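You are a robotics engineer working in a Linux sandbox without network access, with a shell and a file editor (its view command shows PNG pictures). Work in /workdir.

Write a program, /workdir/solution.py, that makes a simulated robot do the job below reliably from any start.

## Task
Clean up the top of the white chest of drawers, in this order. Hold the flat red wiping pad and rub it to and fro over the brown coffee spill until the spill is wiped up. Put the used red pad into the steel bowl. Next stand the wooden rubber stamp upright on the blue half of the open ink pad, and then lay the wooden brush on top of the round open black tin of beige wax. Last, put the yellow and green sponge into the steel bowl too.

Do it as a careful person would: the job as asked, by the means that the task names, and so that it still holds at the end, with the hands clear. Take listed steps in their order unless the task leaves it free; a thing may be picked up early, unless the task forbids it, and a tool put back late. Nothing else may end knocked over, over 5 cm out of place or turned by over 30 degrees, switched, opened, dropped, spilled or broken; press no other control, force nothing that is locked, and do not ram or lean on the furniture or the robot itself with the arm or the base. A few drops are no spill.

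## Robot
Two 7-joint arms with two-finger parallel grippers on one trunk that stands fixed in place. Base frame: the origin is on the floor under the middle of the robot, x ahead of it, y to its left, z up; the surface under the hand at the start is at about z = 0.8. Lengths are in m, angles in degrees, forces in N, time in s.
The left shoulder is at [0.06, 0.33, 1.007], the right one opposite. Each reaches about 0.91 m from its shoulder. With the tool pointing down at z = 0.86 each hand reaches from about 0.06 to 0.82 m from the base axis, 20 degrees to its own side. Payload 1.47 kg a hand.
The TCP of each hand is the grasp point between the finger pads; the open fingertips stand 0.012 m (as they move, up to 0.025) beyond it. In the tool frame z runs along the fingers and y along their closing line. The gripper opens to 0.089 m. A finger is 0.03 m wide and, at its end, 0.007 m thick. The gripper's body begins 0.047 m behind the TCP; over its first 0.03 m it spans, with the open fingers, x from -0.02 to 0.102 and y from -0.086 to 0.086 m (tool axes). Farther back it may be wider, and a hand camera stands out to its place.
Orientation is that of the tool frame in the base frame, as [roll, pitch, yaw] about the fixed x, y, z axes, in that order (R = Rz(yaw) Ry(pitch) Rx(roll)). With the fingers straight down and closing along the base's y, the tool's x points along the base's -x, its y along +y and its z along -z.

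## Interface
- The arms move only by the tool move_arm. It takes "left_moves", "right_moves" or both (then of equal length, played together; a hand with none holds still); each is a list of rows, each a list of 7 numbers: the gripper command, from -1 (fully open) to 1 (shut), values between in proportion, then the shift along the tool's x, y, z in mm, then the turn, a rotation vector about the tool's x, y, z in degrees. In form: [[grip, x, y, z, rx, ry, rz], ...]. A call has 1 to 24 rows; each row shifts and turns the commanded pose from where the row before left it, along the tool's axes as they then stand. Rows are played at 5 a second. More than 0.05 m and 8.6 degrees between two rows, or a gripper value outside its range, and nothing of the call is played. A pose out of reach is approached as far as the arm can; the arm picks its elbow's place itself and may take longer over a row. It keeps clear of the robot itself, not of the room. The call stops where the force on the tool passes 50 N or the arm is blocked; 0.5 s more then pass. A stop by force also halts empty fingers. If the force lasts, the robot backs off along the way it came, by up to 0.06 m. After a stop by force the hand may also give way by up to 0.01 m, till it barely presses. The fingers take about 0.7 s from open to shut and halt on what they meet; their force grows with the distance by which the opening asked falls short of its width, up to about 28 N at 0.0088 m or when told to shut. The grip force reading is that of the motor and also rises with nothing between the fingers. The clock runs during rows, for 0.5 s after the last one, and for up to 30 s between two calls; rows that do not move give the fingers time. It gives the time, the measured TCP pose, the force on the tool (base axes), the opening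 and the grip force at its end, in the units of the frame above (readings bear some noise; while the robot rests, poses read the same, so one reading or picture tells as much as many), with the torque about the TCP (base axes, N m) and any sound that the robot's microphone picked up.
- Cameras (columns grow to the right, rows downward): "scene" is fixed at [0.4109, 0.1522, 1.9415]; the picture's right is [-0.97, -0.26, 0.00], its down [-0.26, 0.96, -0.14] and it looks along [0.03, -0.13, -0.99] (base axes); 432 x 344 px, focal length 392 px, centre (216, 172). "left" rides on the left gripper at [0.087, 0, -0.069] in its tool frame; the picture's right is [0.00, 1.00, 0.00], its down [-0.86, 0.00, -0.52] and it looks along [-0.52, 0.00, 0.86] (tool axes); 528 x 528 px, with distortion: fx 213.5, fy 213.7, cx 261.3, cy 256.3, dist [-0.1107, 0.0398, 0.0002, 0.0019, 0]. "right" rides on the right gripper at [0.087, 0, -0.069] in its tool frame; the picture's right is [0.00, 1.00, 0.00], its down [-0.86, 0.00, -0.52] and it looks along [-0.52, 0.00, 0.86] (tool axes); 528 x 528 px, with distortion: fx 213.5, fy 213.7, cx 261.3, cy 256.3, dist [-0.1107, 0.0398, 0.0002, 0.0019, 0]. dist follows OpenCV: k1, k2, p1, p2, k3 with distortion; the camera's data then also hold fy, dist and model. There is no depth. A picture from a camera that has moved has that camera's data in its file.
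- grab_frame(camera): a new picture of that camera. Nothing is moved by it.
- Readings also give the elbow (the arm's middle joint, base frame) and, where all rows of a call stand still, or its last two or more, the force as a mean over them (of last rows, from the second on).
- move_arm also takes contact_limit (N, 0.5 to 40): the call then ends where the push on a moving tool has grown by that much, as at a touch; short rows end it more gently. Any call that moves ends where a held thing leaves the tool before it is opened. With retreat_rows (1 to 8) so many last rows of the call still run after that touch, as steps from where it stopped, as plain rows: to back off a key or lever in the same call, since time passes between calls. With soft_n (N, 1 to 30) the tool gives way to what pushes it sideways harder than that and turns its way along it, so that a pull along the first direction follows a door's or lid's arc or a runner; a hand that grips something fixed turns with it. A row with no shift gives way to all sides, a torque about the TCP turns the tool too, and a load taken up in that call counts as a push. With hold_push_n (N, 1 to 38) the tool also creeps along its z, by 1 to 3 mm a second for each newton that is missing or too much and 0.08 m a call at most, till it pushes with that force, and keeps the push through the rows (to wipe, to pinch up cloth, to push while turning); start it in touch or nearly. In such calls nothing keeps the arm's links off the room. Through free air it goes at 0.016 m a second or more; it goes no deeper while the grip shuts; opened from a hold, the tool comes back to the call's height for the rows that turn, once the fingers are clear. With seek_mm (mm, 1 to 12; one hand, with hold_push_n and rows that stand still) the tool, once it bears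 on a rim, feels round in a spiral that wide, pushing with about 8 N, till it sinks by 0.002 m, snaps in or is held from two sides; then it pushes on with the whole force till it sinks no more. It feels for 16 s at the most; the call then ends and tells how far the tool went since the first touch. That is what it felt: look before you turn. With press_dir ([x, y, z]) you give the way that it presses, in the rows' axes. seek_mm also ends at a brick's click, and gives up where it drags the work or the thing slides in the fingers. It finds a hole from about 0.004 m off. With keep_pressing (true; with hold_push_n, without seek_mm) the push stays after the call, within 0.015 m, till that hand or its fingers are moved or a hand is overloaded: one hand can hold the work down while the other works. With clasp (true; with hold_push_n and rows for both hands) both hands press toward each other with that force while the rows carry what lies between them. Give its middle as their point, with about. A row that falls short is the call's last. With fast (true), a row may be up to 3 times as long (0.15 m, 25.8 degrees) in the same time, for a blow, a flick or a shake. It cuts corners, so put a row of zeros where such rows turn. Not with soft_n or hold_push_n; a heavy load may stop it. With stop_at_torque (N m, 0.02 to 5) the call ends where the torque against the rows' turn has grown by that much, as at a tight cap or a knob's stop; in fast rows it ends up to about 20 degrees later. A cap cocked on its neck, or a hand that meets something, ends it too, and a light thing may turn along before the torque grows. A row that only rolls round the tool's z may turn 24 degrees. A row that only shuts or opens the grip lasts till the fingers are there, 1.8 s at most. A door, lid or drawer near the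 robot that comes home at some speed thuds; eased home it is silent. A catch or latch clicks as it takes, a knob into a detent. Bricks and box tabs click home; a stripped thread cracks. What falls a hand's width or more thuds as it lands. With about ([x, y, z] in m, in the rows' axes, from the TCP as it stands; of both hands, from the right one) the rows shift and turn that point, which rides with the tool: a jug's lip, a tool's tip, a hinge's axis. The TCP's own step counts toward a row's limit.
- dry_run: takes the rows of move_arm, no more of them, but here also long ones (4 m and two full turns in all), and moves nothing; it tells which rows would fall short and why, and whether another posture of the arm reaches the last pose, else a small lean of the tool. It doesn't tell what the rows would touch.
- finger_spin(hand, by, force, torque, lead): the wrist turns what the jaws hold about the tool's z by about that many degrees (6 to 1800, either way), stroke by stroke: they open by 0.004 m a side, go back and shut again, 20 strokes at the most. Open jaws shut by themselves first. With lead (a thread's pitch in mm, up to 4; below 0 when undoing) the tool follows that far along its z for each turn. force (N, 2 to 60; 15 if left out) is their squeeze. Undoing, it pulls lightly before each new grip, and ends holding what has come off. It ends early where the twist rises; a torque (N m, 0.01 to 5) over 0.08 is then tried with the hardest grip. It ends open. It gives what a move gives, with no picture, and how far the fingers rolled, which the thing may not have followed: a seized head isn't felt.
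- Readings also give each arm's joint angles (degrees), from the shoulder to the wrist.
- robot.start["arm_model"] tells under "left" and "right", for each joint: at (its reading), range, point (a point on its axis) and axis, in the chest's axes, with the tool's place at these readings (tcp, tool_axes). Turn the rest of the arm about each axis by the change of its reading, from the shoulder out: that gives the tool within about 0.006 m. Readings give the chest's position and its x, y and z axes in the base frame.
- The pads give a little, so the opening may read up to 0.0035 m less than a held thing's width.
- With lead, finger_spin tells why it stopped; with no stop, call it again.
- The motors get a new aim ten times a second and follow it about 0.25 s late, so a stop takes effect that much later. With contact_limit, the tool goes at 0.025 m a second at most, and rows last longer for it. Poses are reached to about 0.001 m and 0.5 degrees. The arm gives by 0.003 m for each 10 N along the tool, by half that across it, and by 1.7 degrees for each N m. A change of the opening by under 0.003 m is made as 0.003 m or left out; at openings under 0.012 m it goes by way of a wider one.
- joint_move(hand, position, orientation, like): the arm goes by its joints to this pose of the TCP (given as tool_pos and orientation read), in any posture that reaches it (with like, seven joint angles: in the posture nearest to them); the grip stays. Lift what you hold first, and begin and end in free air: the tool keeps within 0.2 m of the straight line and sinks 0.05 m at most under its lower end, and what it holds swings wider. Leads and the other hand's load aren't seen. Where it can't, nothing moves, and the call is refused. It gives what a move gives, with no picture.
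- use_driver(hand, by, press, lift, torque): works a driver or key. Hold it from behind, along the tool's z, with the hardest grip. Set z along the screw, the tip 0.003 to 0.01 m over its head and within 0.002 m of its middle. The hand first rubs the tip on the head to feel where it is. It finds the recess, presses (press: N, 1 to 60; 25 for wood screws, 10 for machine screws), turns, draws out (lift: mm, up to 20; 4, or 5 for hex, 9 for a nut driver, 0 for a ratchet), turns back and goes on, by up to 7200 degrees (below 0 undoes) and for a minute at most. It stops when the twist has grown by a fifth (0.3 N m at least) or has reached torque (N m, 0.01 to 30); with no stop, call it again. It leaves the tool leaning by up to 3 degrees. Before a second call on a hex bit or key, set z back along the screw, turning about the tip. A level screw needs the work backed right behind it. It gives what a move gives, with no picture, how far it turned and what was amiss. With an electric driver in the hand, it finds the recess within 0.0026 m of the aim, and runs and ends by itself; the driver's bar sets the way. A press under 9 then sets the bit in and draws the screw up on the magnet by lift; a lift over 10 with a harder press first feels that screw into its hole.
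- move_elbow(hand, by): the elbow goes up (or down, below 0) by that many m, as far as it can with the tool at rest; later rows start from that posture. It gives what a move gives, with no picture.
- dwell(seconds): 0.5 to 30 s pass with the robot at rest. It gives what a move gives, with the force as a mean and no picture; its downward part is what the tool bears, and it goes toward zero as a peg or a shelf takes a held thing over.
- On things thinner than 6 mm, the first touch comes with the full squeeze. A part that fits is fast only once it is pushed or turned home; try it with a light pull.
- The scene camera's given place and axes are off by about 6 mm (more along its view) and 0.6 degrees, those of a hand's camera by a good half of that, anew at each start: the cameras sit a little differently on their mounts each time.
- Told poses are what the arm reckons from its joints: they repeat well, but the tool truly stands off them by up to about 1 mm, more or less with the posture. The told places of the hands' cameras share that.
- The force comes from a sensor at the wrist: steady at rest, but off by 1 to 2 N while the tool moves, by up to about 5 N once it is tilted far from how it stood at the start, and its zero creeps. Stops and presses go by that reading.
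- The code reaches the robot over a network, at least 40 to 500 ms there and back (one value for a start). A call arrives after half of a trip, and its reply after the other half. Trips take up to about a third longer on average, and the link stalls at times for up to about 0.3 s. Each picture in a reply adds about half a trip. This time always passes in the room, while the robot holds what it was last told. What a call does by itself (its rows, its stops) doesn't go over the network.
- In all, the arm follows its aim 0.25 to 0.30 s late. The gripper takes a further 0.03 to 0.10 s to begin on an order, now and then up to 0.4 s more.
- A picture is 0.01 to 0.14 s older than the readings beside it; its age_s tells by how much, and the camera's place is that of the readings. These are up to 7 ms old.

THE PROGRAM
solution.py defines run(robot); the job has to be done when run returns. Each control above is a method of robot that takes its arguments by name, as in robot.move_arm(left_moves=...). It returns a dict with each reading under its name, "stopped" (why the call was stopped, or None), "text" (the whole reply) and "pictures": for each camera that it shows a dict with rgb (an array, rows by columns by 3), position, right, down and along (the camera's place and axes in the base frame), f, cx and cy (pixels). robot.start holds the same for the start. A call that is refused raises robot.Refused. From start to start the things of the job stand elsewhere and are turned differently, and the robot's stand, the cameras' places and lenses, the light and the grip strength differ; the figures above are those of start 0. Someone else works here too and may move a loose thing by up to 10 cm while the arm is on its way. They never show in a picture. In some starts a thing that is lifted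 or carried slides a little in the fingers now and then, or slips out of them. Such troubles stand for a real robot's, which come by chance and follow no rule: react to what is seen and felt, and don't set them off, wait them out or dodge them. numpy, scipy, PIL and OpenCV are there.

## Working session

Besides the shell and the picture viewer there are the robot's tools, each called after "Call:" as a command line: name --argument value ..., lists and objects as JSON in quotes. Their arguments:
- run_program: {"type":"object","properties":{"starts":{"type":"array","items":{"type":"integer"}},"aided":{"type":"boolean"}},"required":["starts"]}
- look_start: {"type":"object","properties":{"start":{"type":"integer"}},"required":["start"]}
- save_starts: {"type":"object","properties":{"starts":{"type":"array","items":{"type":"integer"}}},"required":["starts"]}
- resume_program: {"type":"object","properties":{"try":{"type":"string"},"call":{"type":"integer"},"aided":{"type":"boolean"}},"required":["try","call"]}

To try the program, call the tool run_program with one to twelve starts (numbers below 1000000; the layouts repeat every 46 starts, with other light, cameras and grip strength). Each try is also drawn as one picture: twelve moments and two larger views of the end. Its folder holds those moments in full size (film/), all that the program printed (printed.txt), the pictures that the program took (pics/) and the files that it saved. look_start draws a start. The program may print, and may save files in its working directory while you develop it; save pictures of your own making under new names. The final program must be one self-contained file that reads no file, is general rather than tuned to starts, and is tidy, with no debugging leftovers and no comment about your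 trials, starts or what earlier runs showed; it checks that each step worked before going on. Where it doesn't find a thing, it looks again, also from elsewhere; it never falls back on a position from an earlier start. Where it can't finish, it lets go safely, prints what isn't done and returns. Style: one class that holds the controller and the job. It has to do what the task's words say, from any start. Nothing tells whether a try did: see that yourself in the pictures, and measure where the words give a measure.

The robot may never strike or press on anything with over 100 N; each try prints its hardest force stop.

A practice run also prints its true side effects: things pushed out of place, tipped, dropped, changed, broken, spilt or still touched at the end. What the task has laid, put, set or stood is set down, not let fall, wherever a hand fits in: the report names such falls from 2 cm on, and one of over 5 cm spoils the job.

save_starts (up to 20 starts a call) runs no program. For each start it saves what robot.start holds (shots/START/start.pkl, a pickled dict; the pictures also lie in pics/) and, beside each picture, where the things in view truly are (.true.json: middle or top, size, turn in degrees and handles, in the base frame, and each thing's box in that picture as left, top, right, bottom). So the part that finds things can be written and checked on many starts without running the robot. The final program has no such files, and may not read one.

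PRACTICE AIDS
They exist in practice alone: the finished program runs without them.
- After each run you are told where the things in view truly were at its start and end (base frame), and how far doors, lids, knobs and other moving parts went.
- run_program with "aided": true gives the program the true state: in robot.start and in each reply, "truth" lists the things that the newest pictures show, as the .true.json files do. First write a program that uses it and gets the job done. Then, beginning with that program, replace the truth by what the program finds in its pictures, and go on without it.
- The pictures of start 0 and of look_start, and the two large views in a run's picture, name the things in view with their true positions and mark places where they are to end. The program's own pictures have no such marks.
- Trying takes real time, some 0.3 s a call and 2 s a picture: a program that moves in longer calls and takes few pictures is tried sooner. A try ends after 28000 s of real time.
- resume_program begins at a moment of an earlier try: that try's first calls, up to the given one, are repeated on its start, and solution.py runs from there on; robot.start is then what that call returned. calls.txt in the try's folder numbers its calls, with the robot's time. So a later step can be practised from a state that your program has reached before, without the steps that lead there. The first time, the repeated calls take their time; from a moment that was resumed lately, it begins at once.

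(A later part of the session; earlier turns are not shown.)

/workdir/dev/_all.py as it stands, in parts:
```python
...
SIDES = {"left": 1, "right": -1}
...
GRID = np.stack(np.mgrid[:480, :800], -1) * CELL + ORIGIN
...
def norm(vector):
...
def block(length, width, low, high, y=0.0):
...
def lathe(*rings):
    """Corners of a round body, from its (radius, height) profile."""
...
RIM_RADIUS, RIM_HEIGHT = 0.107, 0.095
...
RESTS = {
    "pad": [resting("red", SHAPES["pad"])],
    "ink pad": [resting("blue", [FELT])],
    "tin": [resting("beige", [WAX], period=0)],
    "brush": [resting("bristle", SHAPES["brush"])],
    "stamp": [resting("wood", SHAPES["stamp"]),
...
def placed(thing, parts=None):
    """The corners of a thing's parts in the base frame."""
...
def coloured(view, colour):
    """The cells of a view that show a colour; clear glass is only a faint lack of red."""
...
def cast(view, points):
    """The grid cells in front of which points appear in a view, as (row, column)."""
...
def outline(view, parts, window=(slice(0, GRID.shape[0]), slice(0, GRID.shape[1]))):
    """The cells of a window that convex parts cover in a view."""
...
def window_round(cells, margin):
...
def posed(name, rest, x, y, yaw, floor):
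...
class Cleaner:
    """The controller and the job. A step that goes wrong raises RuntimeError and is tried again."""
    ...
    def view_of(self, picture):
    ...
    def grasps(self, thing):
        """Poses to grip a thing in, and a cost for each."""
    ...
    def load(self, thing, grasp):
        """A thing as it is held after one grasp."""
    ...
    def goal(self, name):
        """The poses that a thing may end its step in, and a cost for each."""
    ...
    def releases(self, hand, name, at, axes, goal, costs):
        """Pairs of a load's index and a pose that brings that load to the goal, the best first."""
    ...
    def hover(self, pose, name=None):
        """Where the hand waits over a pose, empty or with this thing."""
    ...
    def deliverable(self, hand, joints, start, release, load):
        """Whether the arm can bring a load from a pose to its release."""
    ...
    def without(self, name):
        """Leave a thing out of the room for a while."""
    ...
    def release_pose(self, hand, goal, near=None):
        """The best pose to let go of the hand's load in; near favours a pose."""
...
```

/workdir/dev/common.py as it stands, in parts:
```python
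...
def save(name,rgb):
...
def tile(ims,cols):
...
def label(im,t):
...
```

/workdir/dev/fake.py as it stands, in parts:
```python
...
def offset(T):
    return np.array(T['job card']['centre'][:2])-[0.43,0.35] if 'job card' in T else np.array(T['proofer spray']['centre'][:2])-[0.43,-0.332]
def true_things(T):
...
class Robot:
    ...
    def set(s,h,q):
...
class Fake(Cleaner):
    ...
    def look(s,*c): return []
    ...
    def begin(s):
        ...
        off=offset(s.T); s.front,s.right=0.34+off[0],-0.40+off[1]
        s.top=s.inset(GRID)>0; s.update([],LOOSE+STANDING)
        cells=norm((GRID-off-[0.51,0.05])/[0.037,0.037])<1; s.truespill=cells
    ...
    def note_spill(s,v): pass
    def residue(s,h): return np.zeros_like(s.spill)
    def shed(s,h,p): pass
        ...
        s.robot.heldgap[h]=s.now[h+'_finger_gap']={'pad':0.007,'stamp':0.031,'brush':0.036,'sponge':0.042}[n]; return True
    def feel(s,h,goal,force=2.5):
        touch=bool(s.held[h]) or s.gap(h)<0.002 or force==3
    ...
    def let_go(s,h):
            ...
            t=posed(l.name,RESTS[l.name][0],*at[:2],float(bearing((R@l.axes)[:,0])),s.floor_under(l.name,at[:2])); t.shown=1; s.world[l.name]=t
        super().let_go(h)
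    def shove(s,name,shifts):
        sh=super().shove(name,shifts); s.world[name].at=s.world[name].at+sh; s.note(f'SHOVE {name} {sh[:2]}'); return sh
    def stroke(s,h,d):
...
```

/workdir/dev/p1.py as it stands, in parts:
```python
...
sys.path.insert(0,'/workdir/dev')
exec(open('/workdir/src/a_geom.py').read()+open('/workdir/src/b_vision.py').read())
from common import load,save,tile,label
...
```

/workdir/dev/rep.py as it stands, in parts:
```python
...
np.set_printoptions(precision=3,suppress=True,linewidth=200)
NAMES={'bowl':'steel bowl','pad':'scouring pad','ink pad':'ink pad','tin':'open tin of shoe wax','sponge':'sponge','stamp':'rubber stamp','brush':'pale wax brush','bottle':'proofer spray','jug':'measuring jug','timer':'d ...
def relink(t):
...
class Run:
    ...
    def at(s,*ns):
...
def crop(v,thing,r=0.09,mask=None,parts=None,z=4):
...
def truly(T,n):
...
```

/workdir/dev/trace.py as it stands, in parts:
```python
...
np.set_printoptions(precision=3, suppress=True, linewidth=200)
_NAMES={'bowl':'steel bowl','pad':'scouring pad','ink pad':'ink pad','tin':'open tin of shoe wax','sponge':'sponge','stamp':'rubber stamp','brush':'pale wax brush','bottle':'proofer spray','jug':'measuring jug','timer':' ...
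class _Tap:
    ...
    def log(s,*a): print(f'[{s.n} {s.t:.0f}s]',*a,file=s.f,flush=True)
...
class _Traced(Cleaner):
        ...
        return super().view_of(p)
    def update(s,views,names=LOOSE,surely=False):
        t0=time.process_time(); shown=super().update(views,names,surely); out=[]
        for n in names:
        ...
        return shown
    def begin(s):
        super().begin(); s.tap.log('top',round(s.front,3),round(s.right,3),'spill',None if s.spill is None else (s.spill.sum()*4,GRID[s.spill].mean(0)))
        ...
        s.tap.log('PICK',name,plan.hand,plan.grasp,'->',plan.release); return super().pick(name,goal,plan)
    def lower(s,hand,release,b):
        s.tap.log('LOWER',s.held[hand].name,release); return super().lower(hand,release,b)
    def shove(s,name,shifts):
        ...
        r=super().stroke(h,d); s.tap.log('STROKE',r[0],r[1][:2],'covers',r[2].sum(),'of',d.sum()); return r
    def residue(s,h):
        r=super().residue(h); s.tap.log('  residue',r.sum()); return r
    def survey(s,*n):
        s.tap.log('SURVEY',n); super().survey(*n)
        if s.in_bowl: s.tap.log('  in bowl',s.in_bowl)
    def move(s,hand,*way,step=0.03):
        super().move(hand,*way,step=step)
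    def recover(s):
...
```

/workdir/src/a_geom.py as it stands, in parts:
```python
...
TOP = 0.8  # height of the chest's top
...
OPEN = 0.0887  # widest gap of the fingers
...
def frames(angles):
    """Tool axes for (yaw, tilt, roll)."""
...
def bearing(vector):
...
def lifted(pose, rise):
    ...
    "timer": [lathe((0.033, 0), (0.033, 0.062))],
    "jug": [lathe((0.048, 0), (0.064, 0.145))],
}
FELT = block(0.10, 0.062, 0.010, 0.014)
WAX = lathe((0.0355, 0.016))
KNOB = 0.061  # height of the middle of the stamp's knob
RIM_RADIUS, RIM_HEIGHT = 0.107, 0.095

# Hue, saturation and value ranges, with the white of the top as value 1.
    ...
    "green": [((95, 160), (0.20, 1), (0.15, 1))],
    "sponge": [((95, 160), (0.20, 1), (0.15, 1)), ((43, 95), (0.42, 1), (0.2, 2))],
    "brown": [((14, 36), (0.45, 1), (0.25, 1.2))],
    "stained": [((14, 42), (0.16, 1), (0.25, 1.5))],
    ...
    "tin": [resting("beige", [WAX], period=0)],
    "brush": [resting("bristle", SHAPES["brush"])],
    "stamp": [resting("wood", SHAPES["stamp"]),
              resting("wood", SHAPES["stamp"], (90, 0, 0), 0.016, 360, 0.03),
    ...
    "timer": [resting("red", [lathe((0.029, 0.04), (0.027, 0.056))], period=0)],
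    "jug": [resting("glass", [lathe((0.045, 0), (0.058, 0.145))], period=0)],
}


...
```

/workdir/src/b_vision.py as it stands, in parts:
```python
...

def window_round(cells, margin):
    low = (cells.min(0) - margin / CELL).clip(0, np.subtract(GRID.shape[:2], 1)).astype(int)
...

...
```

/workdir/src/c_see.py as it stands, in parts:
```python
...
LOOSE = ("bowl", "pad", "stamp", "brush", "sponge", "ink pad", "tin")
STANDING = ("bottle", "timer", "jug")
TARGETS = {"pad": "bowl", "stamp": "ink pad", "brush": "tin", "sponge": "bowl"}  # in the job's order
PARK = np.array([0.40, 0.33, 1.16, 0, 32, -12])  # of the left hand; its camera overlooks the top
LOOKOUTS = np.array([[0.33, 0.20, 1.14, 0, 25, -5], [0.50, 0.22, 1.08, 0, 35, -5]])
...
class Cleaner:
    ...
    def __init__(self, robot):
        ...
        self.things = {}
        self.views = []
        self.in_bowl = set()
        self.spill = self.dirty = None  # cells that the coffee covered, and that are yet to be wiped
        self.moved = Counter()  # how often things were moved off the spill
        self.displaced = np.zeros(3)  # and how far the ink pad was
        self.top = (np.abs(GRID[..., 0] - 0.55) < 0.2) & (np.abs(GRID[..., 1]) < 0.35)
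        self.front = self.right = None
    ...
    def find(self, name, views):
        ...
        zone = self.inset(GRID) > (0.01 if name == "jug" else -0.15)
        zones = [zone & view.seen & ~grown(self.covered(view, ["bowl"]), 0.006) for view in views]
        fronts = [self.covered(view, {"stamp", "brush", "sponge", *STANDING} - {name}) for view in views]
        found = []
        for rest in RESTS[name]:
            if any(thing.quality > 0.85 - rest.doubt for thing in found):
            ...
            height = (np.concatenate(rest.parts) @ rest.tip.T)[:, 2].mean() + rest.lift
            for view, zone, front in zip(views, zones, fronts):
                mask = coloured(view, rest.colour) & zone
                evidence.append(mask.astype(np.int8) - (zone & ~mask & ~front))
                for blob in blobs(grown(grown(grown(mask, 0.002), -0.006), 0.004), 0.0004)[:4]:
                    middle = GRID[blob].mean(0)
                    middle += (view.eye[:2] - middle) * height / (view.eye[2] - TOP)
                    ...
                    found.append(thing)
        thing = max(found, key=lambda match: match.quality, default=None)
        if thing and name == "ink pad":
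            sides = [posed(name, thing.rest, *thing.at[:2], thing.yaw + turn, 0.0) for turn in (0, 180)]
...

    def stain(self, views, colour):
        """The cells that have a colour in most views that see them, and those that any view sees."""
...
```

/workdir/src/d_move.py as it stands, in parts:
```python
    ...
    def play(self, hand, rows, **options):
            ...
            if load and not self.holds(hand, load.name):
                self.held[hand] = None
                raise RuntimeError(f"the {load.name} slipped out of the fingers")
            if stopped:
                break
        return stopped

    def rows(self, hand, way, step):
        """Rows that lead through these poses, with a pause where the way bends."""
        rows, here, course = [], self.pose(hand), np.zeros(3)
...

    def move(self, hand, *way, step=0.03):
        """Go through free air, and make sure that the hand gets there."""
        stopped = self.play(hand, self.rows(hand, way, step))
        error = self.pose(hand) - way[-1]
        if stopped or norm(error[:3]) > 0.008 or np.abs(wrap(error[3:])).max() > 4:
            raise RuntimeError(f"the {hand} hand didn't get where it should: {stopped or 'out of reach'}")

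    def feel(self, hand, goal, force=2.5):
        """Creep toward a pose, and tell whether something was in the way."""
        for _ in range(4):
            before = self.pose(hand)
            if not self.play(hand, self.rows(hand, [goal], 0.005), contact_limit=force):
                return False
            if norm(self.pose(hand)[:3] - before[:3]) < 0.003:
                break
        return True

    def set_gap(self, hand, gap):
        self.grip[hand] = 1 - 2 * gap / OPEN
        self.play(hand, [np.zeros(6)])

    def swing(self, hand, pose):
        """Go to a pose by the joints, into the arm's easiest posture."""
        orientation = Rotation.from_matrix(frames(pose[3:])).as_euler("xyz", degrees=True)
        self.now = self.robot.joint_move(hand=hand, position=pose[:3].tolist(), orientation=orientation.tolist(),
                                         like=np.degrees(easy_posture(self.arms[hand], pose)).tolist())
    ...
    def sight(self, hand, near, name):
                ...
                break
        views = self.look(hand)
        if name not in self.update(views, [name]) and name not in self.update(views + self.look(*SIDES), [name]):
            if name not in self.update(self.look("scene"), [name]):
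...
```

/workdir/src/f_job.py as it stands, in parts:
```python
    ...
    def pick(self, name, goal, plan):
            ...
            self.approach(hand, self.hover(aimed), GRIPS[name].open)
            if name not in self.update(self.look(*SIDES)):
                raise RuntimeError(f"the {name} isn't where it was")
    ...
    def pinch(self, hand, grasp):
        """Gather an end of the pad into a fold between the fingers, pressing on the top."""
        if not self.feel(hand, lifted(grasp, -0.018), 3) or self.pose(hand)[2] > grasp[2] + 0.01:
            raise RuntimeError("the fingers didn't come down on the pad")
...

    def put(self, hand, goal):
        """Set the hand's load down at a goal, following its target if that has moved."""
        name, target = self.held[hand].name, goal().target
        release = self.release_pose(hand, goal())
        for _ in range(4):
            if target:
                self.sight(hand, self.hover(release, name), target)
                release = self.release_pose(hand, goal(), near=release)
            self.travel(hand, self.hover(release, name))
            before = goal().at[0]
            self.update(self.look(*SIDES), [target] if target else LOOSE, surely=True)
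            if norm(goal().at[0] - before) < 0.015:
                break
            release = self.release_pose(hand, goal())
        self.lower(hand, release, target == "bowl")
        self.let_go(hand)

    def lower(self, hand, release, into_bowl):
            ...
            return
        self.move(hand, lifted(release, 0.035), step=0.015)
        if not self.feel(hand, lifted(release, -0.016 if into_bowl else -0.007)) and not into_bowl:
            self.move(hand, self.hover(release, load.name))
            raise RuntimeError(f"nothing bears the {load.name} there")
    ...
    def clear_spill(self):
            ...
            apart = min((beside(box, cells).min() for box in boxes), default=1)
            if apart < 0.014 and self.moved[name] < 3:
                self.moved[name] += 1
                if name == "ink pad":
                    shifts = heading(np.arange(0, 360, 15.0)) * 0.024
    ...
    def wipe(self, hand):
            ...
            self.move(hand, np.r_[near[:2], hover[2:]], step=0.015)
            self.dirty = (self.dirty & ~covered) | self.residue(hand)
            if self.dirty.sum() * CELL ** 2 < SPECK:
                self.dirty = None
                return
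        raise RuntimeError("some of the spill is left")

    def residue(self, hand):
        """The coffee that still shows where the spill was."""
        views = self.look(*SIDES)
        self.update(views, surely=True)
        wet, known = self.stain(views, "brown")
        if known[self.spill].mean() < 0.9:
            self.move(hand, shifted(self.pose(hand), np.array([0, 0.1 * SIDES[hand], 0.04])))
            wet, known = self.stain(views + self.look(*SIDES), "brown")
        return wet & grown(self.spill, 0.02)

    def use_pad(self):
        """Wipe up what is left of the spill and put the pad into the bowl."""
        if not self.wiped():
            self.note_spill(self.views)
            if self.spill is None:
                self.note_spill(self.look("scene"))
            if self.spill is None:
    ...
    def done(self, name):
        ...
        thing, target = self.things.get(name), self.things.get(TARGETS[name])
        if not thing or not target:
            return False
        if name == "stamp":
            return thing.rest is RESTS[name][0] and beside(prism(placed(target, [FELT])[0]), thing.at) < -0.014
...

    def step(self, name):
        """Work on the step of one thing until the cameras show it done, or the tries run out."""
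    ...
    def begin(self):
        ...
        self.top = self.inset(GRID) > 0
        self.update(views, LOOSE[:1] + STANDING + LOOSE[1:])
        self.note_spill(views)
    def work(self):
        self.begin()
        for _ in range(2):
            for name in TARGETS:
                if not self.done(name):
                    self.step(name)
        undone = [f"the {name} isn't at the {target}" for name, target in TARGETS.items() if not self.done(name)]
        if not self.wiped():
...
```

View /workdir/view/m.png

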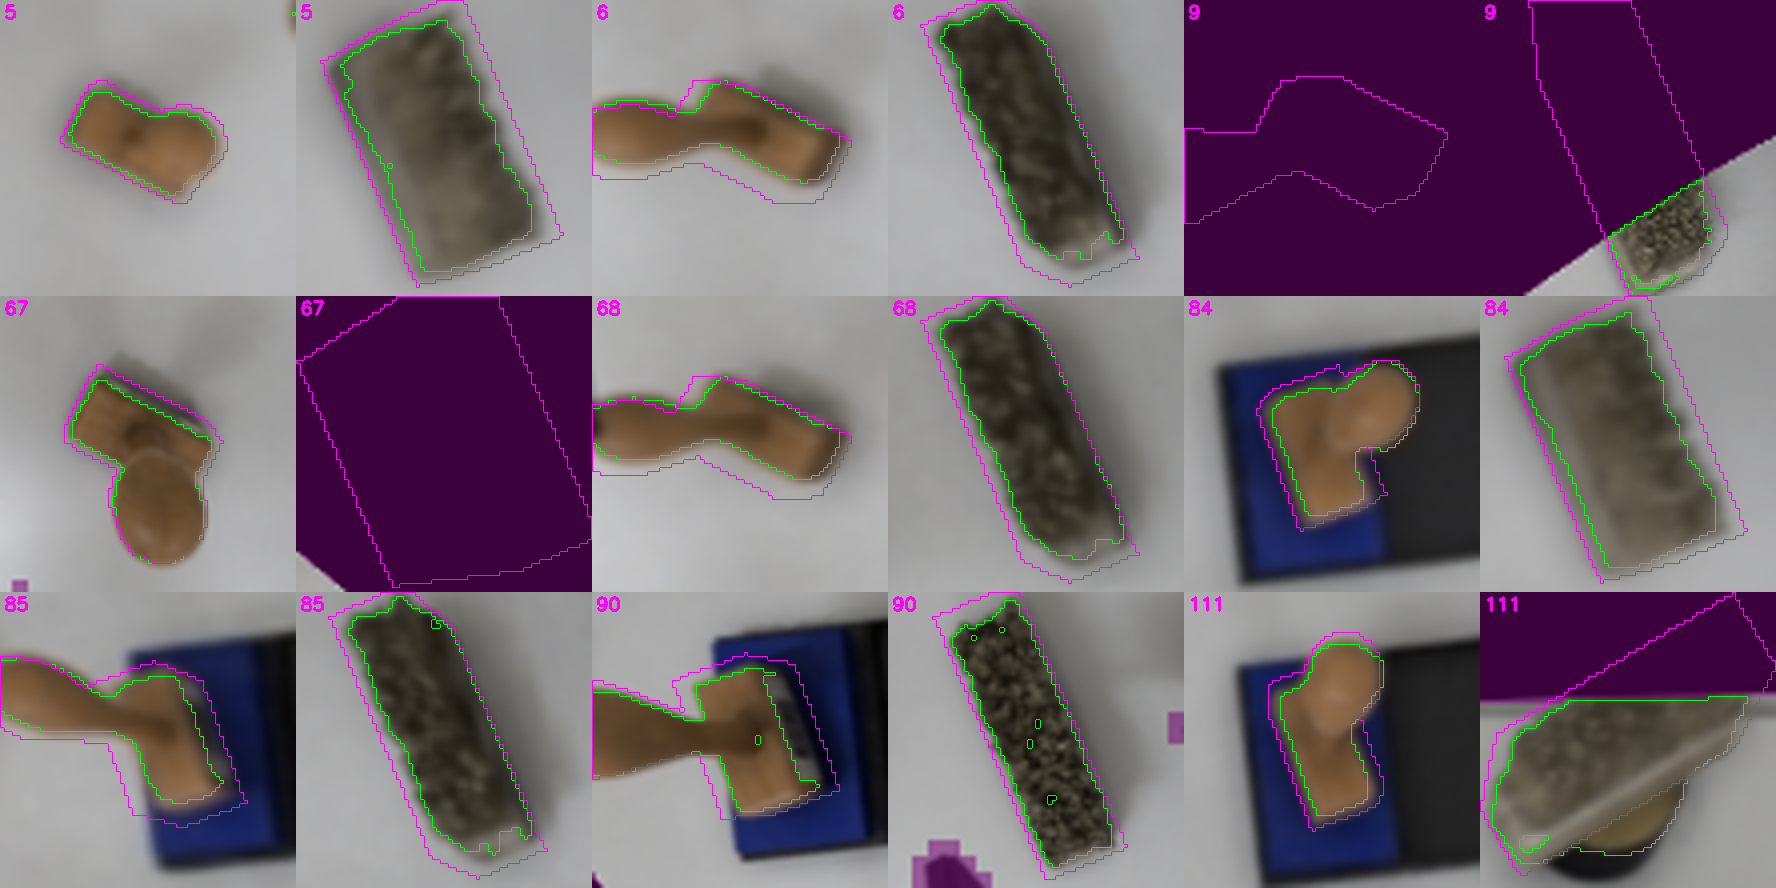

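```bash
cd /workdir/dev; cat > q2.py <<'EOF'
from rep import *
data={'stamp':[],'brush':[]}
def add(v,T):
    for n in data:
        if NAMES[n] not in T: continue
        t=truly(T,n); o=outline(v,placed(t))>0
        if o.sum()<100 or v.seen[o].mean()<0.97: continue
        w=window_round(cast(v,np.concatenate(placed(t))),0.012); m=coloured(v,t.rest.colour)[w]
        if t.floor>0.005 and n=='brush': continue
        data[n].append((Record(eye=v.eye),t,w,m.copy()))
for run,ns in (('013_start0',(5,6,8,9,53,56,59,62,67,68,84,85,90,91,111,114)),('013_start1',(5,6,8,9,29,30,77,78))):
    R=Run(run)
    for n in ns:
        if n in R.index: v,=R.at(n); add(v,R.truth)
for s in range(2,46,2):
    d,T=load(s); c=Cleaner(Record(start=d))
    for h in SIDES: add(c.view_of(d['pictures'][h]),T)
print({k:len(v) for k,v in data.items()})
def parts(n,p):
    if n=='stamp': return [block(p[0],p[1],p[2],p[3]),lathe((p[4],p[3]),(p[4],p[5])),lathe((p[4],p[5]),(p[6],0.052),(p[7],0.064),(p[8],p[9]))]
    return [block(p[0],p[1],p[2],p[3])]
def score(n,p):
    tot=[]
    for v,t,w,m in data[n]:
        o=outline(v,placed(t,parts(n,p)),w).astype(np.float32)
        inter=cv2.matchTemplate(np.pad(m.astype(np.float32),4),o,cv2.TM_CCORR).max()
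        tot.append(inter/(o.sum()+m.sum()-inter))
    return np.mean(tot)
for n,p in (('stamp',[.058,.028,.006,.018,.006,.036,.013,.015,.007,.076]),('brush',[.11,.03,.008,.034])):
    p=np.array(p); b=score(n,p)
    for st in (.002,.001,.001):
        for it in range(3):
            for i in range(len(p)):
                for sg in (1,-1):
                    q=p.copy(); q[i]+=sg*st; s=score(n,q)
                    if s>b: b,p=s,q
    print(n,p,b)
EOF
python3 q2.py
```

```text
{'stamp': 61, 'brush': 44}
stamp [0.058 0.026 0.008 0.016 0.006 0.041 0.012 0.014 0.008 0.074] 0.9256165092964889
brush [0.108 0.03  0.006 0.034] 0.9151880624135859
```

```bash
cd /workdir/dev; cat > q1.py <<'EOF'
from rep import *
ims=[]
for run,ns in (('013_start0',(23,24,26,27,36,37,47,50,51,53,56,59,62,281,282,285,286)),('013_start1',(44,45,54,57,58,59,233,234))):
    R=Run(run)
    for n in ns:
        if n in R.index:
            v,=R.at(n)
            if n<46:
                t=posed('tin',RESTS['tin'][0],0.51,0.03,0,-0.02); ims.append(label(crop(v,t,0.15,coloured(v,'stained'),z=2),n))
                m=norm(GRID-[0.51,0.03])<0.05; print(n,np.percentile(v.hsv[1][m&v.seen],[50,90,99]) if (m&v.seen).any() else None)
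            else:
                b=truly(R.truth,'bowl'); col='red' if n<200 else 'sponge'; mouth=lathe((0.095,RIM_HEIGHT)); ins=outline(v,[mouth+b.at])>0
                b2=copy.copy(b); b2.at=b.at+[0,0,0.07]
                ims.append(label(crop(v,b2,0.15,coloured(v,col),[mouth-[0,0,0.07]],z=2),f'{n} {(coloured(v,col)&ins).sum()/max(ins.sum(),1):.3f}'))
save('m.png',tile(ims,6))
EOF
python3 q1.py
```

```text
23 None
24 [0.02  0.052 0.082]
26 [0.018 0.048 0.051]
27 [0.027 0.036 0.046]
36 [0.005 0.009 0.02 ]
37 [0.005 0.01  0.037]
44 None
45 [0.044 0.059 0.078]
```

View /workdir/view/m.png

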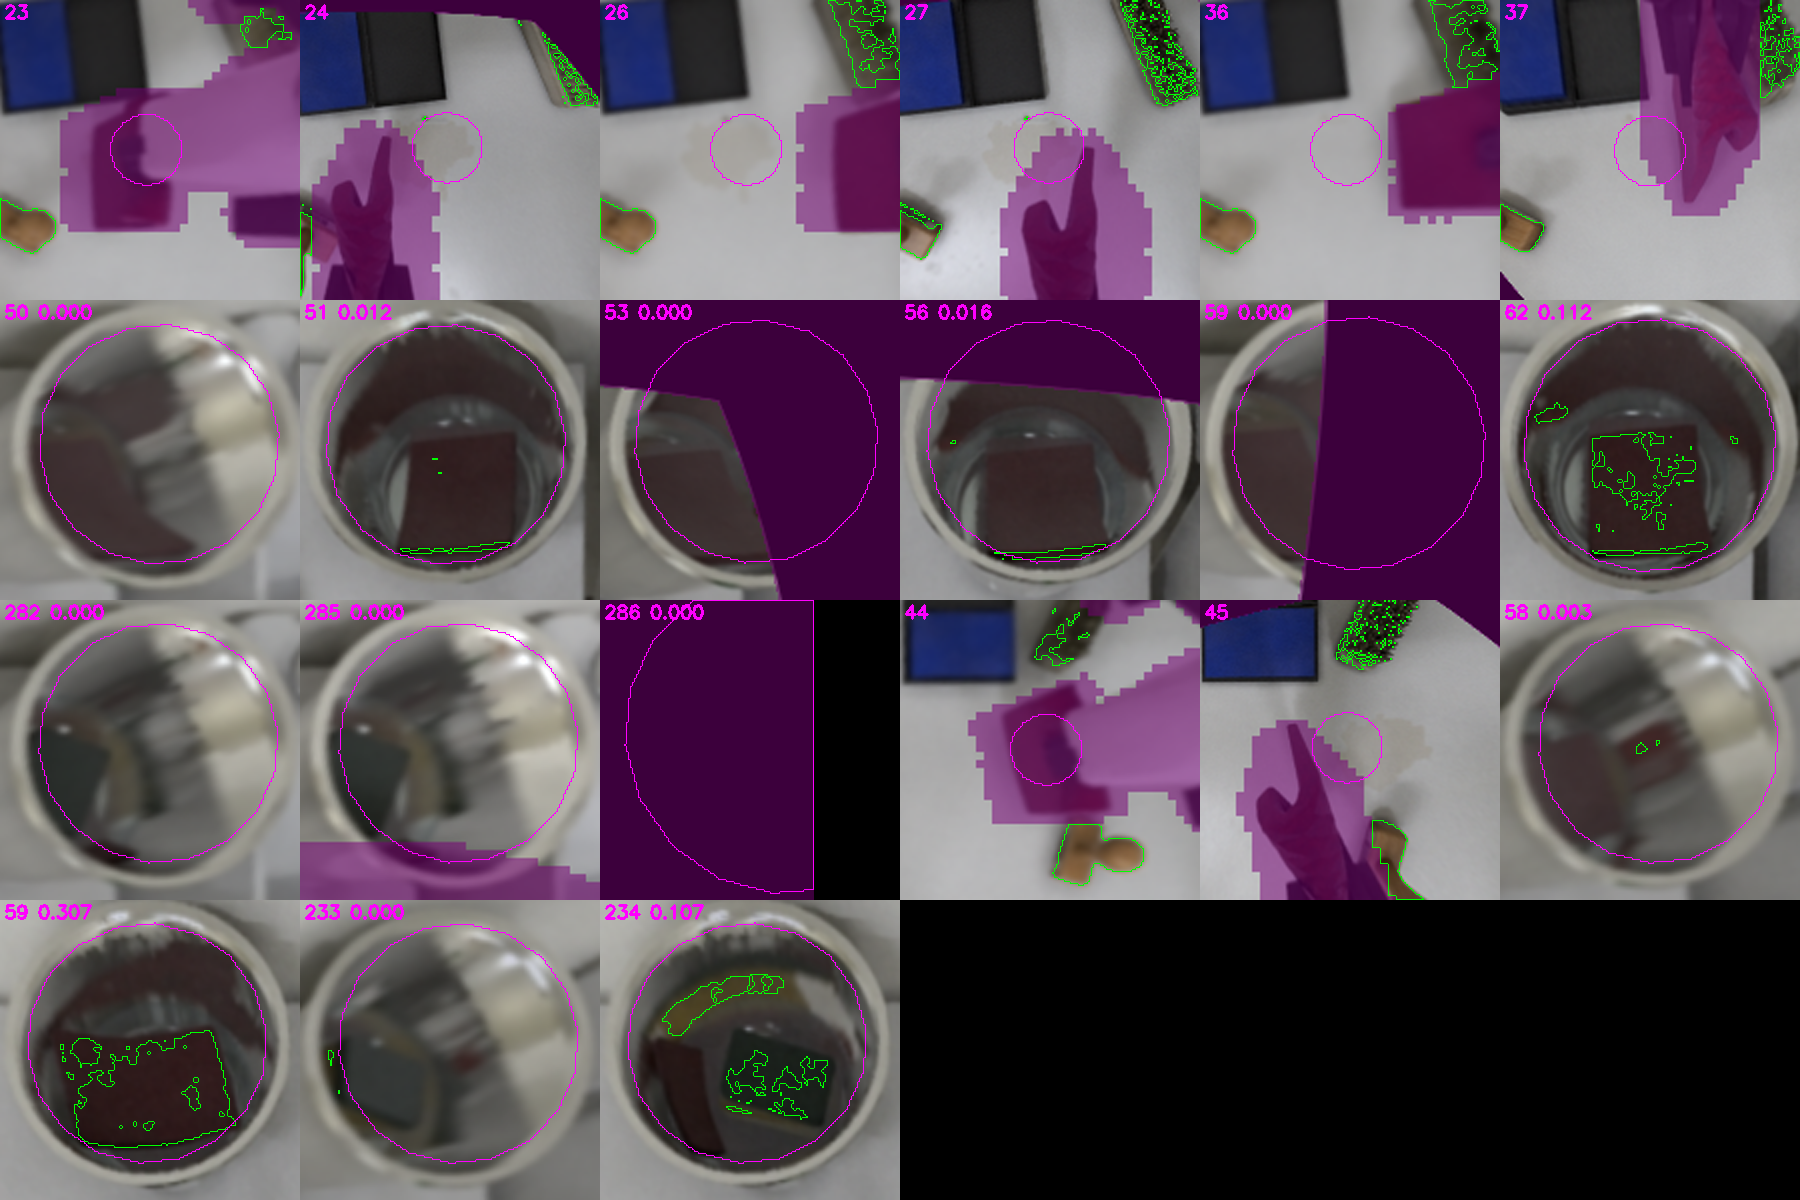

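```bash
cd /workdir/dev; cat > q1.py <<'EOF'
from rep import *
def stats(v,b,tag):
    ins=(outline(v,[lathe((0.095,RIM_HEIGHT))+b.at])>0); 
    if (ins&v.seen).sum()<0.5*ins.sum() or not ins.any(): return
    h,s,val=[a[ins&v.seen] for a in v.hsv]; n=ins.sum()
    f=lambda m:'%.3f'%(m.sum()/n)
    print(tag,'red',[f((h>-25)&(h<16)&(s>t)&(val>0.1)) for t in (.14,.2,.26)],'green',[f((h>90)&(h<175)&(s>t)&(val>0.08)&(val<0.45)) for t in (.06,.1,.14)],'yel',[f((h>36)&(h<70)&(s>t)&(val>0.1)&(val<.6)) for t in (.25,.32,.4)])
for run,ns in (('013_start0',(5,6,9,39,50,51,56,62,64,65,241,282,283,285,294,293)),('013_start1',(5,6,9,47,58,59,212,233,234,244,245))):
    R=Run(run)
    for n in ns:
        if n in R.index:
            v,=R.at(n); stats(v,truly(R.truth,'bowl'),f'{run[-1]} {n}')
for s in range(2,30):
    d,T=load(s); c=Cleaner(Record(start=d))
    stats(c.view_of(d['pictures']['right']),truly(T,'bowl'),f'empty {s}')
EOF
python3 q1.py | tr -d "'"
```

```text
0 5 red [0.000, 0.000, 0.000] green [0.000, 0.000, 0.000] yel [0.000, 0.000, 0.000]
0 6 red [0.000, 0.000, 0.000] green [0.000, 0.000, 0.000] yel [0.000, 0.000, 0.000]
0 39 red [0.000, 0.000, 0.000] green [0.001, 0.000, 0.000] yel [0.000, 0.000, 0.000]
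0 50 red [0.262, 0.157, 0.000] green [0.000, 0.000, 0.000] yel [0.000, 0.000, 0.000]
0 51 red [0.579, 0.495, 0.365] green [0.000, 0.000, 0.000] yel [0.000, 0.000, 0.000]
0 56 red [0.442, 0.329, 0.186] green [0.000, 0.000, 0.000] yel [0.000, 0.000, 0.000]
0 62 red [0.599, 0.515, 0.375] green [0.000, 0.000, 0.000] yel [0.000, 0.000, 0.000]
0 64 red [0.252, 0.132, 0.000] green [0.000, 0.000, 0.000] yel [0.000, 0.000, 0.000]
0 65 red [0.576, 0.499, 0.357] green [0.000, 0.000, 0.000] yel [0.000, 0.000, 0.000]
0 241 red [0.583, 0.519, 0.375] green [0.000, 0.000, 0.000] yel [0.000, 0.000, 0.000]
0 282 red [0.008, 0.004, 0.002] green [0.080, 0.003, 0.000] yel [0.003, 0.000, 0.000]
0 283 red [0.043, 0.019, 0.008] green [0.198, 0.156, 0.094] yel [0.103, 0.077, 0.045]
0 285 red [0.002, 0.000, 0.000] green [0.080, 0.010, 0.000] yel [0.005, 0.000, 0.000]
0 294 red [0.040, 0.019, 0.007] green [0.193, 0.155, 0.112] yel [0.109, 0.080, 0.051]
0 293 red [0.007, 0.004, 0.002] green [0.080, 0.002, 0.000] yel [0.001, 0.000, 0.000]
1 5 red [0.000, 0.000, 0.000] green [0.000, 0.000, 0.000] yel [0.000, 0.000, 0.000]
1 6 red [0.000, 0.000, 0.000] green [0.001, 0.000, 0.000] yel [0.000, 0.000, 0.000]
1 47 red [0.000, 0.000, 0.000] green [0.009, 0.000, 0.000] yel [0.000, 0.000, 0.000]
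1 58 red [0.214, 0.136, 0.031] green [0.000, 0.000, 0.000] yel [0.000, 0.000, 0.000]
1 59 red [0.631, 0.586, 0.464] green [0.001, 0.000, 0.000] yel [0.000, 0.000, 0.000]
1 212 red [0.630, 0.583, 0.461] green [0.000, 0.000, 0.000] yel [0.000, 0.000, 0.000]
1 233 red [0.015, 0.011, 0.006] green [0.048, 0.003, 0.001] yel [0.005, 0.001, 0.000]
1 234 red [0.138, 0.115, 0.106] green [0.171, 0.161, 0.145] yel [0.130, 0.103, 0.075]
1 244 red [0.015, 0.012, 0.007] green [0.044, 0.004, 0.001] yel [0.003, 0.001, 0.000]
1 245 red [0.137, 0.115, 0.106] green [0.172, 0.165, 0.155] yel [0.130, 0.105, 0.077]
empty 2 red [0.000, 0.000, 0.000] green [0.013, 0.000, 0.000] yel [0.000, 0.000, 0.000]
empty 3 red [0.000, 0.000, 0.000] green [0.008, 0.001, 0.000] yel [0.000, 0.000, 0.000]
empty 4 red [0.000, 0.000, 0.000] green [0.000, 0.000, 0.000] yel [0.000, 0.000, 0.000]
empty 6 red [0.000, 0.000, 0.000] green [0.002, 0.000, 0.000] yel [0.000, 0.000, 0.000]
empty 7 red [0.000, 0.000, 0.000] green [0.002, 0.000, 0.000] yel [0.000, 0.000, 0.000]
empty 8 red [0.000, 0.000, 0.000] green [0.000, 0.000, 0.000] yel [0.000, 0.000, 0.000]
empty 9 red [0.000, 0.000, 0.000] green [0.003, 0.000, 0.000] yel [0.000, 0.000, 0.000]
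empty 10 red [0.000, 0.000, 0.000] green [0.007, 0.000, 0.000] yel [0.000, 0.000, 0.000]
empty 11 red [0.000, 0.000, 0.000] green [0.005, 0.000, 0.000] yel [0.000, 0.000, 0.000]
empty 12 red [0.000, 0.000, 0.000] green [0.001, 0.000, 0.000] yel [0.000, 0.000, 0.000]
empty 13 red [0.000, 0.000, 0.000] green [0.002, 0.000, 0.000] yel [0.000, 0.000, 0.000]
empty 14 red [0.000, 0.000, 0.000] green [0.003, 0.000, 0.000] yel [0.000, 0.000, 0.000]
empty 15 red [0.000, 0.000, 0.000] green [0.001, 0.000, 0.000] yel [0.000, 0.000, 0.000]
empty 16 red [0.000, 0.000, 0.000] green [0.000, 0.000, 0.000] yel [0.000, 0.000, 0.000]
empty 17 red [0.000, 0.000, 0.000] green [0.000, 0.000, 0.000] yel [0.000, 0.000, 0.000]
empty 18 red [0.000, 0.000, 0.000] green [0.001, 0.000, 0.000] yel [0.000, 0.000, 0.000]
empty 19 red [0.000, 0.000, 0.000] green [0.004, 0.000, 0.000] yel [0.000, 0.000, 0.000]
empty 21 red [0.000, 0.000, 0.000] green [0.000, 0.000, 0.000] yel [0.000, 0.000, 0.000]
empty 22 red [0.000, 0.000, 0.000] green [0.002, 0.000, 0.000] yel [0.000, 0.000, 0.000]
empty 23 red [0.000, 0.000, 0.000] green [0.001, 0.000, 0.000] yel [0.000, 0.000, 0.000]
empty 24 red [0.000, 0.000, 0.000] green [0.015, 0.000, 0.000] yel [0.000, 0.000, 0.000]
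empty 25 red [0.000, 0.000, 0.000] green [0.001, 0.000, 0.000] yel [0.000, 0.000, 0.000]
empty 26 red [0.000, 0.000, 0.000] green [0.005, 0.000, 0.000] yel [0.000, 0.000, 0.000]
empty 27 red [0.000, 0.000, 0.000] green [0.007, 0.000, 0.000] yel [0.000, 0.000, 0.000]
empty 28 red [0.000, 0.000, 0.000] green [0.003, 0.000, 0.000] yel [0.000, 0.000, 0.000]
empty 29 red [0.000, 0.000, 0.000] green [0.000, 0.000, 0.000] yel [0.000, 0.000, 0.000]
```

```bash
cd /workdir && python3 - <<'EOF'
import sys; sys.path.insert(0,'dev')
from common import load
print(load(0)[1]['job card'])
p='/workdir/src/a_geom.py'; s=open(p).read()
s=s.replace('''    "jug": [lathe((0.048, 0), (0.064, 0.145))],
}
''','''    "jug": [lathe((0.048, 0), (0.064, 0.145))],
    "card": [block(0.086, 0.054, 0, 0.001)],
}
WOOD = [block(0.058, 0.026, 0.008, 0.016), lathe((0.006, 0.016), (0.006, 0.041)),
        lathe((0.006, 0.041), (0.012, 0.052), (0.014, 0.064), (0.008, 0.074))]
BRISTLES = block(0.108, 0.03, 0.006, 0.034)
''')
s=s.replace('''resting("bristle", SHAPES["brush"])''','''resting("bristle", [BRISTLES])''')
s=s.replace('''resting("wood", SHAPES["stamp"]''','''resting("wood", WOOD''')
s=s.replace('''    "jug": [resting("glass", [lathe((0.045, 0), (0.058, 0.145))], period=0)],
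''','''    "jug": [resting("glass", [lathe((0.045, 0), (0.058, 0.145))], period=0)],
    "card": [resting("yellow", SHAPES["card"])],
''')
s=s.replace('''    "sponge": [((95, 160)''','''    "yellow": [((43, 70), (0.42, 1), (0.2, 2))],
    "sponge": [((95, 160)''')
s=s.replace('''    "brown": [''','''    "wet pad": [((-25, 16), (0.17, 1), (0.08, 2))],
    "wet sponge": [((90, 175), (0.10, 1), (0.06, 0.6)), ((36, 70), (0.32, 1), (0.1, 2))],
    "brown": [''')
open(p,'w').write(s)

p='/workdir/src/b_vision.py'; s=open(p).read()
s=s.replace('''def window_round(''','''def in_view(thing, views):
    """The largest share of a thing that the robot leaves open to one of these views."""
    masks = [outline(view, placed(thing)) > 0 for view in views]
    return max((mask & view.seen).sum() / max(mask.sum(), 1) for mask, view in zip(masks, views))


def window_round(''')
open(p,'w').write(s)

p='/workdir/src/c_see.py'; s=open(p).read()
s=s.replace('STANDING = ("bottle", "timer", "jug")','OTHERS = ("bottle", "timer", "jug", "card")')
s=s.replace('''        self.views = []
''','''        self.views, self.shown = [], set()  # of the last survey, and what they show
''')
s=s.replace('''        self.moved = Counter()  # how often things were moved off the spill
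        self.displaced = np.zeros(3)  # and how far the ink pad was
''','''        self.displaced = np.zeros(3)  # how far the ink pad was slid off the spill
        self.tries = Counter()
''')
s=s.replace('''        zones = [zone & view.seen & ~grown(self.covered(view, ["bowl"]), 0.006) for view in views]
        fronts = [self.covered(view, {"stamp", "brush", "sponge", *STANDING} - {name}) for view in views]
        found = []
''','''        zones = [zone & view.seen & ~grown(self.covered(view, ["bowl"]), 0.006) for view in views]
        fronts = [self.covered(view, {"stamp", "brush", "sponge", "bottle", "timer", "jug"} - {name}) for view in views]
        old, found = self.things.get(name), []
''')
s=s.replace('''            for view, zone, front in zip(views, zones, fronts):
                mask = coloured(view, rest.colour) & zone
''','''            for view, zone, front in zip(views, zones, fronts):
                if name in LOOSE and rest.colour in LOOK_ALIKES:
                    zone = zone & ~grown(self.covered(view, LOOK_ALIKES[rest.colour]), 0.012)
                mask = coloured(view, rest.colour) & zone
''')
s=s.replace('''        thing = max(found, key=lambda match: match.quality, default=None)
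''','''        thing = max(found, key=lambda match: match.quality - (norm(match.at - old.at) if old else 0), default=None)
''')
s=s.replace('''PARK = np''','''LOOK_ALIKES = {"red": ["timer"], "wood": ["bottle"], "green": ["bottle"], "sponge": ["bottle", "card"]}
PARK = np''')
a=s.index("    def update("); b=s.index("    def stain(")
s=s[:a]+'''    def update(self, views, focus=None, names=LOOSE):
        """Take over the places of those things that the views show, and return their names.

        Of half-hidden things, only the one in focus and those that have clearly moved count.
        """
        shown = set()
        for name in names:
            if name in self.in_bowl or any(load and load.name == name for load in self.held.values()):
                continue
            old, new = self.things.get(name), self.find(name, views)
            if new and (name == focus or not old or in_view(old, views) > 0.85
                        or (new.shown > 0.6 and norm(new.at - old.at) > 0.04)):
                self.things[name] = new
                shown.add(name)
        return shown

    def shows_in_bowl(self, name, views):
        """Whether the colour of the pad or the sponge fills a good part of the bowl's mouth."""
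        mouths = [outline(view, [lathe((0.095, RIM_HEIGHT)) + self.things["bowl"].at]) > 0 for view in views]
        return any((coloured(view, f"wet {name}") & mouth).sum() > 0.05 * mouth.sum() for view, mouth in zip(views, mouths))

'''+s[b:]
a=s.index("    def survey(")
s=s[:a]+'''    def survey(self):
        """Look over the top with both hands parked."""
        for hand in SIDES:
            self.park(hand)
        self.views, self.shown = self.look(*SIDES), set()
        self.account(self.views)

    def seek(self, *names):
        """Look from elsewhere for those of these things that the survey hasn't shown."""
        for lookout, hand in itertools.product(LOOKOUTS, SIDES):
            if set(names) - self.shown and self.take_route(hand, mirrored(lookout, hand)):
                self.views += self.look(hand)
                self.park(hand)
                self.account(self.views)
        if set(names) - self.shown:
            self.account(self.look("scene"), set(names) - self.shown)
        if set(names) - self.shown:
            raise RuntimeError("can't find the " + " or the ".join(sorted(set(names) - self.shown)))

    def account(self, views, names=LOOSE):
        """Note which things these views show, on the top, in the bowl or under the brush."""
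        self.shown |= self.update(views, names=names)
        for name in {"pad", "sponge"} - self.shown - self.in_bowl:
            if "bowl" in self.shown and self.shows_in_bowl(name, views):
                self.in_bowl.add(name)
                self.things.pop(name, None)
        self.shown |= self.in_bowl
        if "brush" in self.shown and "tin" in self.things and norm(self.things["brush"].at - self.things["tin"].at) < 0.06:
            self.shown.add("tin")
'''
open(p,'w').write(s)

p='/workdir/src/d_move.py'; s=open(p).read()
a=s.index("    def move("); b=s.index("    def set_gap(")
s=s[:a]+'''    def move(self, hand, *way, step=0.03):
        """Go through free air, and make sure that the hand gets there."""
        for poses in (way, way[-1:]):
            stopped = self.play(hand, self.rows(hand, poses, step))
            error = self.pose(hand) - way[-1]
            if not stopped and norm(error[:3]) < 0.004 and np.abs(wrap(error[3:])).max() < 2.5:
                return
            if stopped or norm(error[:3]) > 0.025:
                break
        raise RuntimeError(f"the {hand} hand didn't get where it should: {stopped or 'out of reach'}")

    def feel(self, hand, goal, force=2.5, near=0.01):
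        """Creep toward a pose, and tell whether something was in the way.

        A touch that isn't near the pose is felt for again, as the force reading may have erred.
        """
        for _ in range(4):
            before = self.pose(hand)[:3]
            if not self.play(hand, self.rows(hand, [goal], 0.005), contact_limit=force):
                return False
            if norm(self.pose(hand)[:3] - before) < 0.003 or norm(self.pose(hand)[:3] - goal[:3]) < near:
                break
        return True

'''+s[b:]
a=s.index('''        views = self.look(hand)
        if name not in self.update(views, [name])''')
s=s[:a]+'''        for cameras in (SIDES, [hand], ["scene"]):
            if self.update(self.look(*cameras), name, [name]):
                return
        raise RuntimeError(f"can't see the {name}")
'''
open(p,'w').write(s)

p='/workdir/src/f_job.py'; s=open(p).read()
s=s.replace("if name not in self.update(self.look(*SIDES)):","if name not in self.update(self.look(*SIDES), name):")
s=s.replace("self.feel(hand, lifted(grasp, -0.018), 3)","self.feel(hand, lifted(grasp, -0.016), 3, 0.014)")
a=s.index("    def put("); b=s.index("    def lower(")
s=s[:a]+'''    def put(self, hand, goal):
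        """Set the hand's load down at a goal, following its target if that has moved."""
        name, target = self.held[hand].name, goal().target
        release = self.release_pose(hand, goal())
        for _ in range(4):
            aimed = release
            self.travel(hand, self.hover(aimed, name))
            if target not in self.update(self.look(*SIDES), target) and target:
                self.sight(hand, self.hover(aimed, name), target)
            release = self.release_pose(hand, goal(), near=aimed)
            if alike(release, aimed):
                break
        self.travel(hand, self.hover(release, name))
        self.lower(hand, release, target == "bowl")
        self.let_go(hand)

'''+s[b:]
s=s.replace('''        self.move(hand, lifted(release, 0.035), step=0.015)
        if not self.feel(hand, lifted(release, -0.016 if into_bowl else -0.007)) and not into_bowl:
''','''        if into_bowl:
            self.move(hand, lifted(release, 0.035), step=0.015)
            self.feel(hand, lifted(release, -0.016), near=0.02)
        elif not self.feel(hand, lifted(release, -0.007)):
''')
s=s.replace('''        self.held[hand] = None
        self.set_gap(hand, GRIPS[load.name].release)
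        if load.name == "pad":
            self.shed(hand, pose)
''','''        self.held[hand] = None
        self.set_gap(hand, GRIPS[load.name].release)
        if load.name == "pad":
            self.shed(hand, pose)
        else:
            at, axes = carried(pose, load.at[None])[0], frames(pose[3:]) @ load.axes
            self.things[load.name] = posed(load.name, RESTS[load.name][0], *at[:2], bearing(axes[:, 0]), at[2] - TOP)
''')
s=s.replace('''            if apart < 0.014 and self.moved[name] < 3:
                self.moved[name] += 1
''','''            if apart < 0.014 and self.tries[name, "aside"] < 3:
                self.tries[name, "aside"] += 1
''')
s=s.replace('''            self.dirty = (self.dirty & ~covered) | self.residue(hand)
''','''            wet, known = self.residue(hand)
            self.dirty = wet | (self.dirty & ~covered & ~known)
''')
a=s.index("    def residue("); b=s.index("    def use_pad(")
s=s[:a]+'''    def residue(self, hand):
        """The coffee that still shows where the spill was, and the cells that are in view."""
        views = self.look(*SIDES)
        self.update(views)
        wet, known = self.stain(views, "stained")
        for shift in ([0, 0.1 * SIDES[hand], 0.03], [-0.08, 0, 0.03]):
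            if known[self.spill].mean() < 0.95 and self.take_route(hand, shifted(self.pose(hand), np.array(shift))):
                views += self.look(*SIDES)
                wet, known = self.stain(views, "stained")
        return wet & grown(self.spill, 0.02), known

'''+s[b:]
s=s.replace('''        if not self.wiped():
            self.wipe(hand)
        self.put(hand, goal)
''','''        if not self.wiped() and self.tries["spill"] < 3:
            self.wipe(hand)
        self.put(hand, goal)
''')
s=s.replace('''        raise RuntimeError("some of the spill is left")''','''        self.tries["spill"] += 1
        raise RuntimeError("some of the spill is left")''')
s=s.replace('''        if not thing or not target:
            return False
''','''        if name not in self.shown or not thing or not target:
            return False
''')
a=s.index("    def step("); b=s.index("    def begin(")
s=s[:a]+'''    def advance(self):
        """Look over the top and work on the first step that isn't done; tell if there was one."""
        self.survey()
        for name, target in TARGETS.items():
            if self.tries[name] < TRIES:
                self.tries[name] += 1
                self.seek(name, target)
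                if self.done(name):
                    self.tries[name] -= 1
                    continue
                if name == "pad":
                    self.use_pad()
                elif name == "stamp" and norm(self.displaced) > 0.03 and self.tries[name] < 3:
                    self.displaced += self.shove("ink pad", [-self.displaced])
                else:
                    self.bring(name)
                return True
        return False

'''+s[b:]
s=s.replace("self.update(views, LOOSE[:1] + STANDING + LOOSE[1:])","self.update(views, names=LOOSE[:1] + OTHERS + LOOSE[1:])")
s=s.replace('''        for _ in range(2):
            for name in TARGETS:
                if not self.done(name):
                    self.step(name)
''','''        for _ in range(len(TARGETS) * TRIES + 1):
            try:
                if not self.advance():
                    break
            except (RuntimeError, self.robot.Refused) as trouble:
                print(f"Trying again: {trouble}.")
                with suppress(RuntimeError, self.robot.Refused):
                    self.recover()
''')
open(p,'w').write(s)

p='/workdir/dev/fake.py'; s=open(p).read()
s=s.replace("def update(s,views,names=LOOSE,surely=False)","def update(s,views,focus=None,names=LOOSE)").replace("s.update([],LOOSE+STANDING)","s.update([],None,LOOSE+OTHERS)")
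s=s.replace("def residue(s,h): return np.zeros_like(s.spill)","def residue(s,h): return np.zeros_like(s.spill),np.zeros_like(s.spill)")
s=s.replace("def feel(s,h,goal,force=2.5)","def feel(s,h,goal,force=2.5,near=0)")
s=s.replace("        super().let_go(h)\n","        super().let_go(h)\n        if l.name in s.in_bowl: s.things.pop(l.name,None)\n")
open(p,'w').write(s)
p='/workdir/dev/trace.py'; s=open(p).read()
s=s.replace("def update(s,views,names=LOOSE,surely=False)","def update(s,views,focus=None,names=LOOSE)").replace("super().update(views,names,surely)","super().update(views,focus,names)")
s=s.replace("s.tap.log('  residue',r.sum())","s.tap.log('  residue',r[0].sum(),'known',r[1][s.spill].mean().round(2))")
s=s.replace("""    def survey(s,*n):
        s.tap.log('SURVEY',n); super().survey(*n)
        if s.in_bowl: s.tap.log('  in bowl',s.in_bowl)
""","""    def survey(s):
        super().survey(); s.tap.log('SURVEY bowl',s.in_bowl,'done',[n for n in TARGETS if s.done(n)])
    def sight(s,*a):
        s.tap.log('  sight'); super().sight(*a)
""").replace("'timer':'dial'}","'timer':'dial','card':'job card'}")
open(p,'w').write(s)
EOF
cd dev; python3 fake.py 0 31 45 | cut -c1-400;  cat > q1.py <<'EOF'
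from fake import *
d,T=load(31); c=Fake(d,T); c.begin(); th=c.things['pad']; g,co=c.grasps(th); b=hand_balls(OPEN); hand='right'
print(c.crowding(g,b,skip='pad')[5:10], co[5:10])
p=g[9]; j=easy_posture(c.arms[hand],c.hover(p)); 
with c.without('pad'):
    j2=c.glide(hand,j,[c.hover(p),p,c.hover(p,'pad')],b); print(j2)
    l=c.load(th,p); 
    rel=next(c.releases(hand,'pad',l.at[None],l.axes[None],c.goal('pad'),np.zeros(1))); print(rel)
    print(c.deliverable(hand,j2,c.hover(p,'pad'),rel[3],l))
EOF
python3 q1.py
```

```text
0 cpu 8 sim 187 calls 78 pad r g[33 0 -3] r[-0 -0 0] | stroke -165 0.07 1.00 | stamp l g[0 0 0] r[-55 -0  0] | brush l g[23 40 0] r[-60 40  0] | sponge l g[335  0  0] r[-60 -0  0] | sponge r g[330 15  0] r[ 0 -0 0] ['All done.']
31 cpu 11 sim 166 calls 69 SHOVE pad [0.028 0.028] | pad r g[90 0 3] r[-0 -0 0] | stroke -45 0.09 1.00 | stamp l g[15 0 0] r[-67 -0  0] | brush r g[95 28 0] r[40 28 -0] | sponge r g[80 40 0] r[15 10 -0] ['All done.']
45 cpu 8 sim 190 calls 82 SHOVE ink pad [0.    0.024] | pad r g[23 0 -3] r[-0 -0 0] | stroke 75 0.09 1.00 | stamp r g[75 0 0] r[40 -0 0] | brush r g[50 40 0] r[60 40 0] | sponge l g[337 50  0] r[-60 50  0] | sponge r g[330 15  0] r[-0 -0 -0] ['All done.']
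[  inf   inf 1.186   inf 0.343] [0.   0.72 0.72 1.44 1.44]
[ 0.224 -0.224 -0.002  2.393  0.013  1.023 -1.356]
(np.float64(1.6253168819095256), 'right', np.int64(0), array([ 0.651, -0.336,  0.858, -0.   , -0.   ,  0.   ]))
FalseTraceback (most recent call last):
  File "<stdin>", line 3, in <module>
KeyError: 'job card'
```

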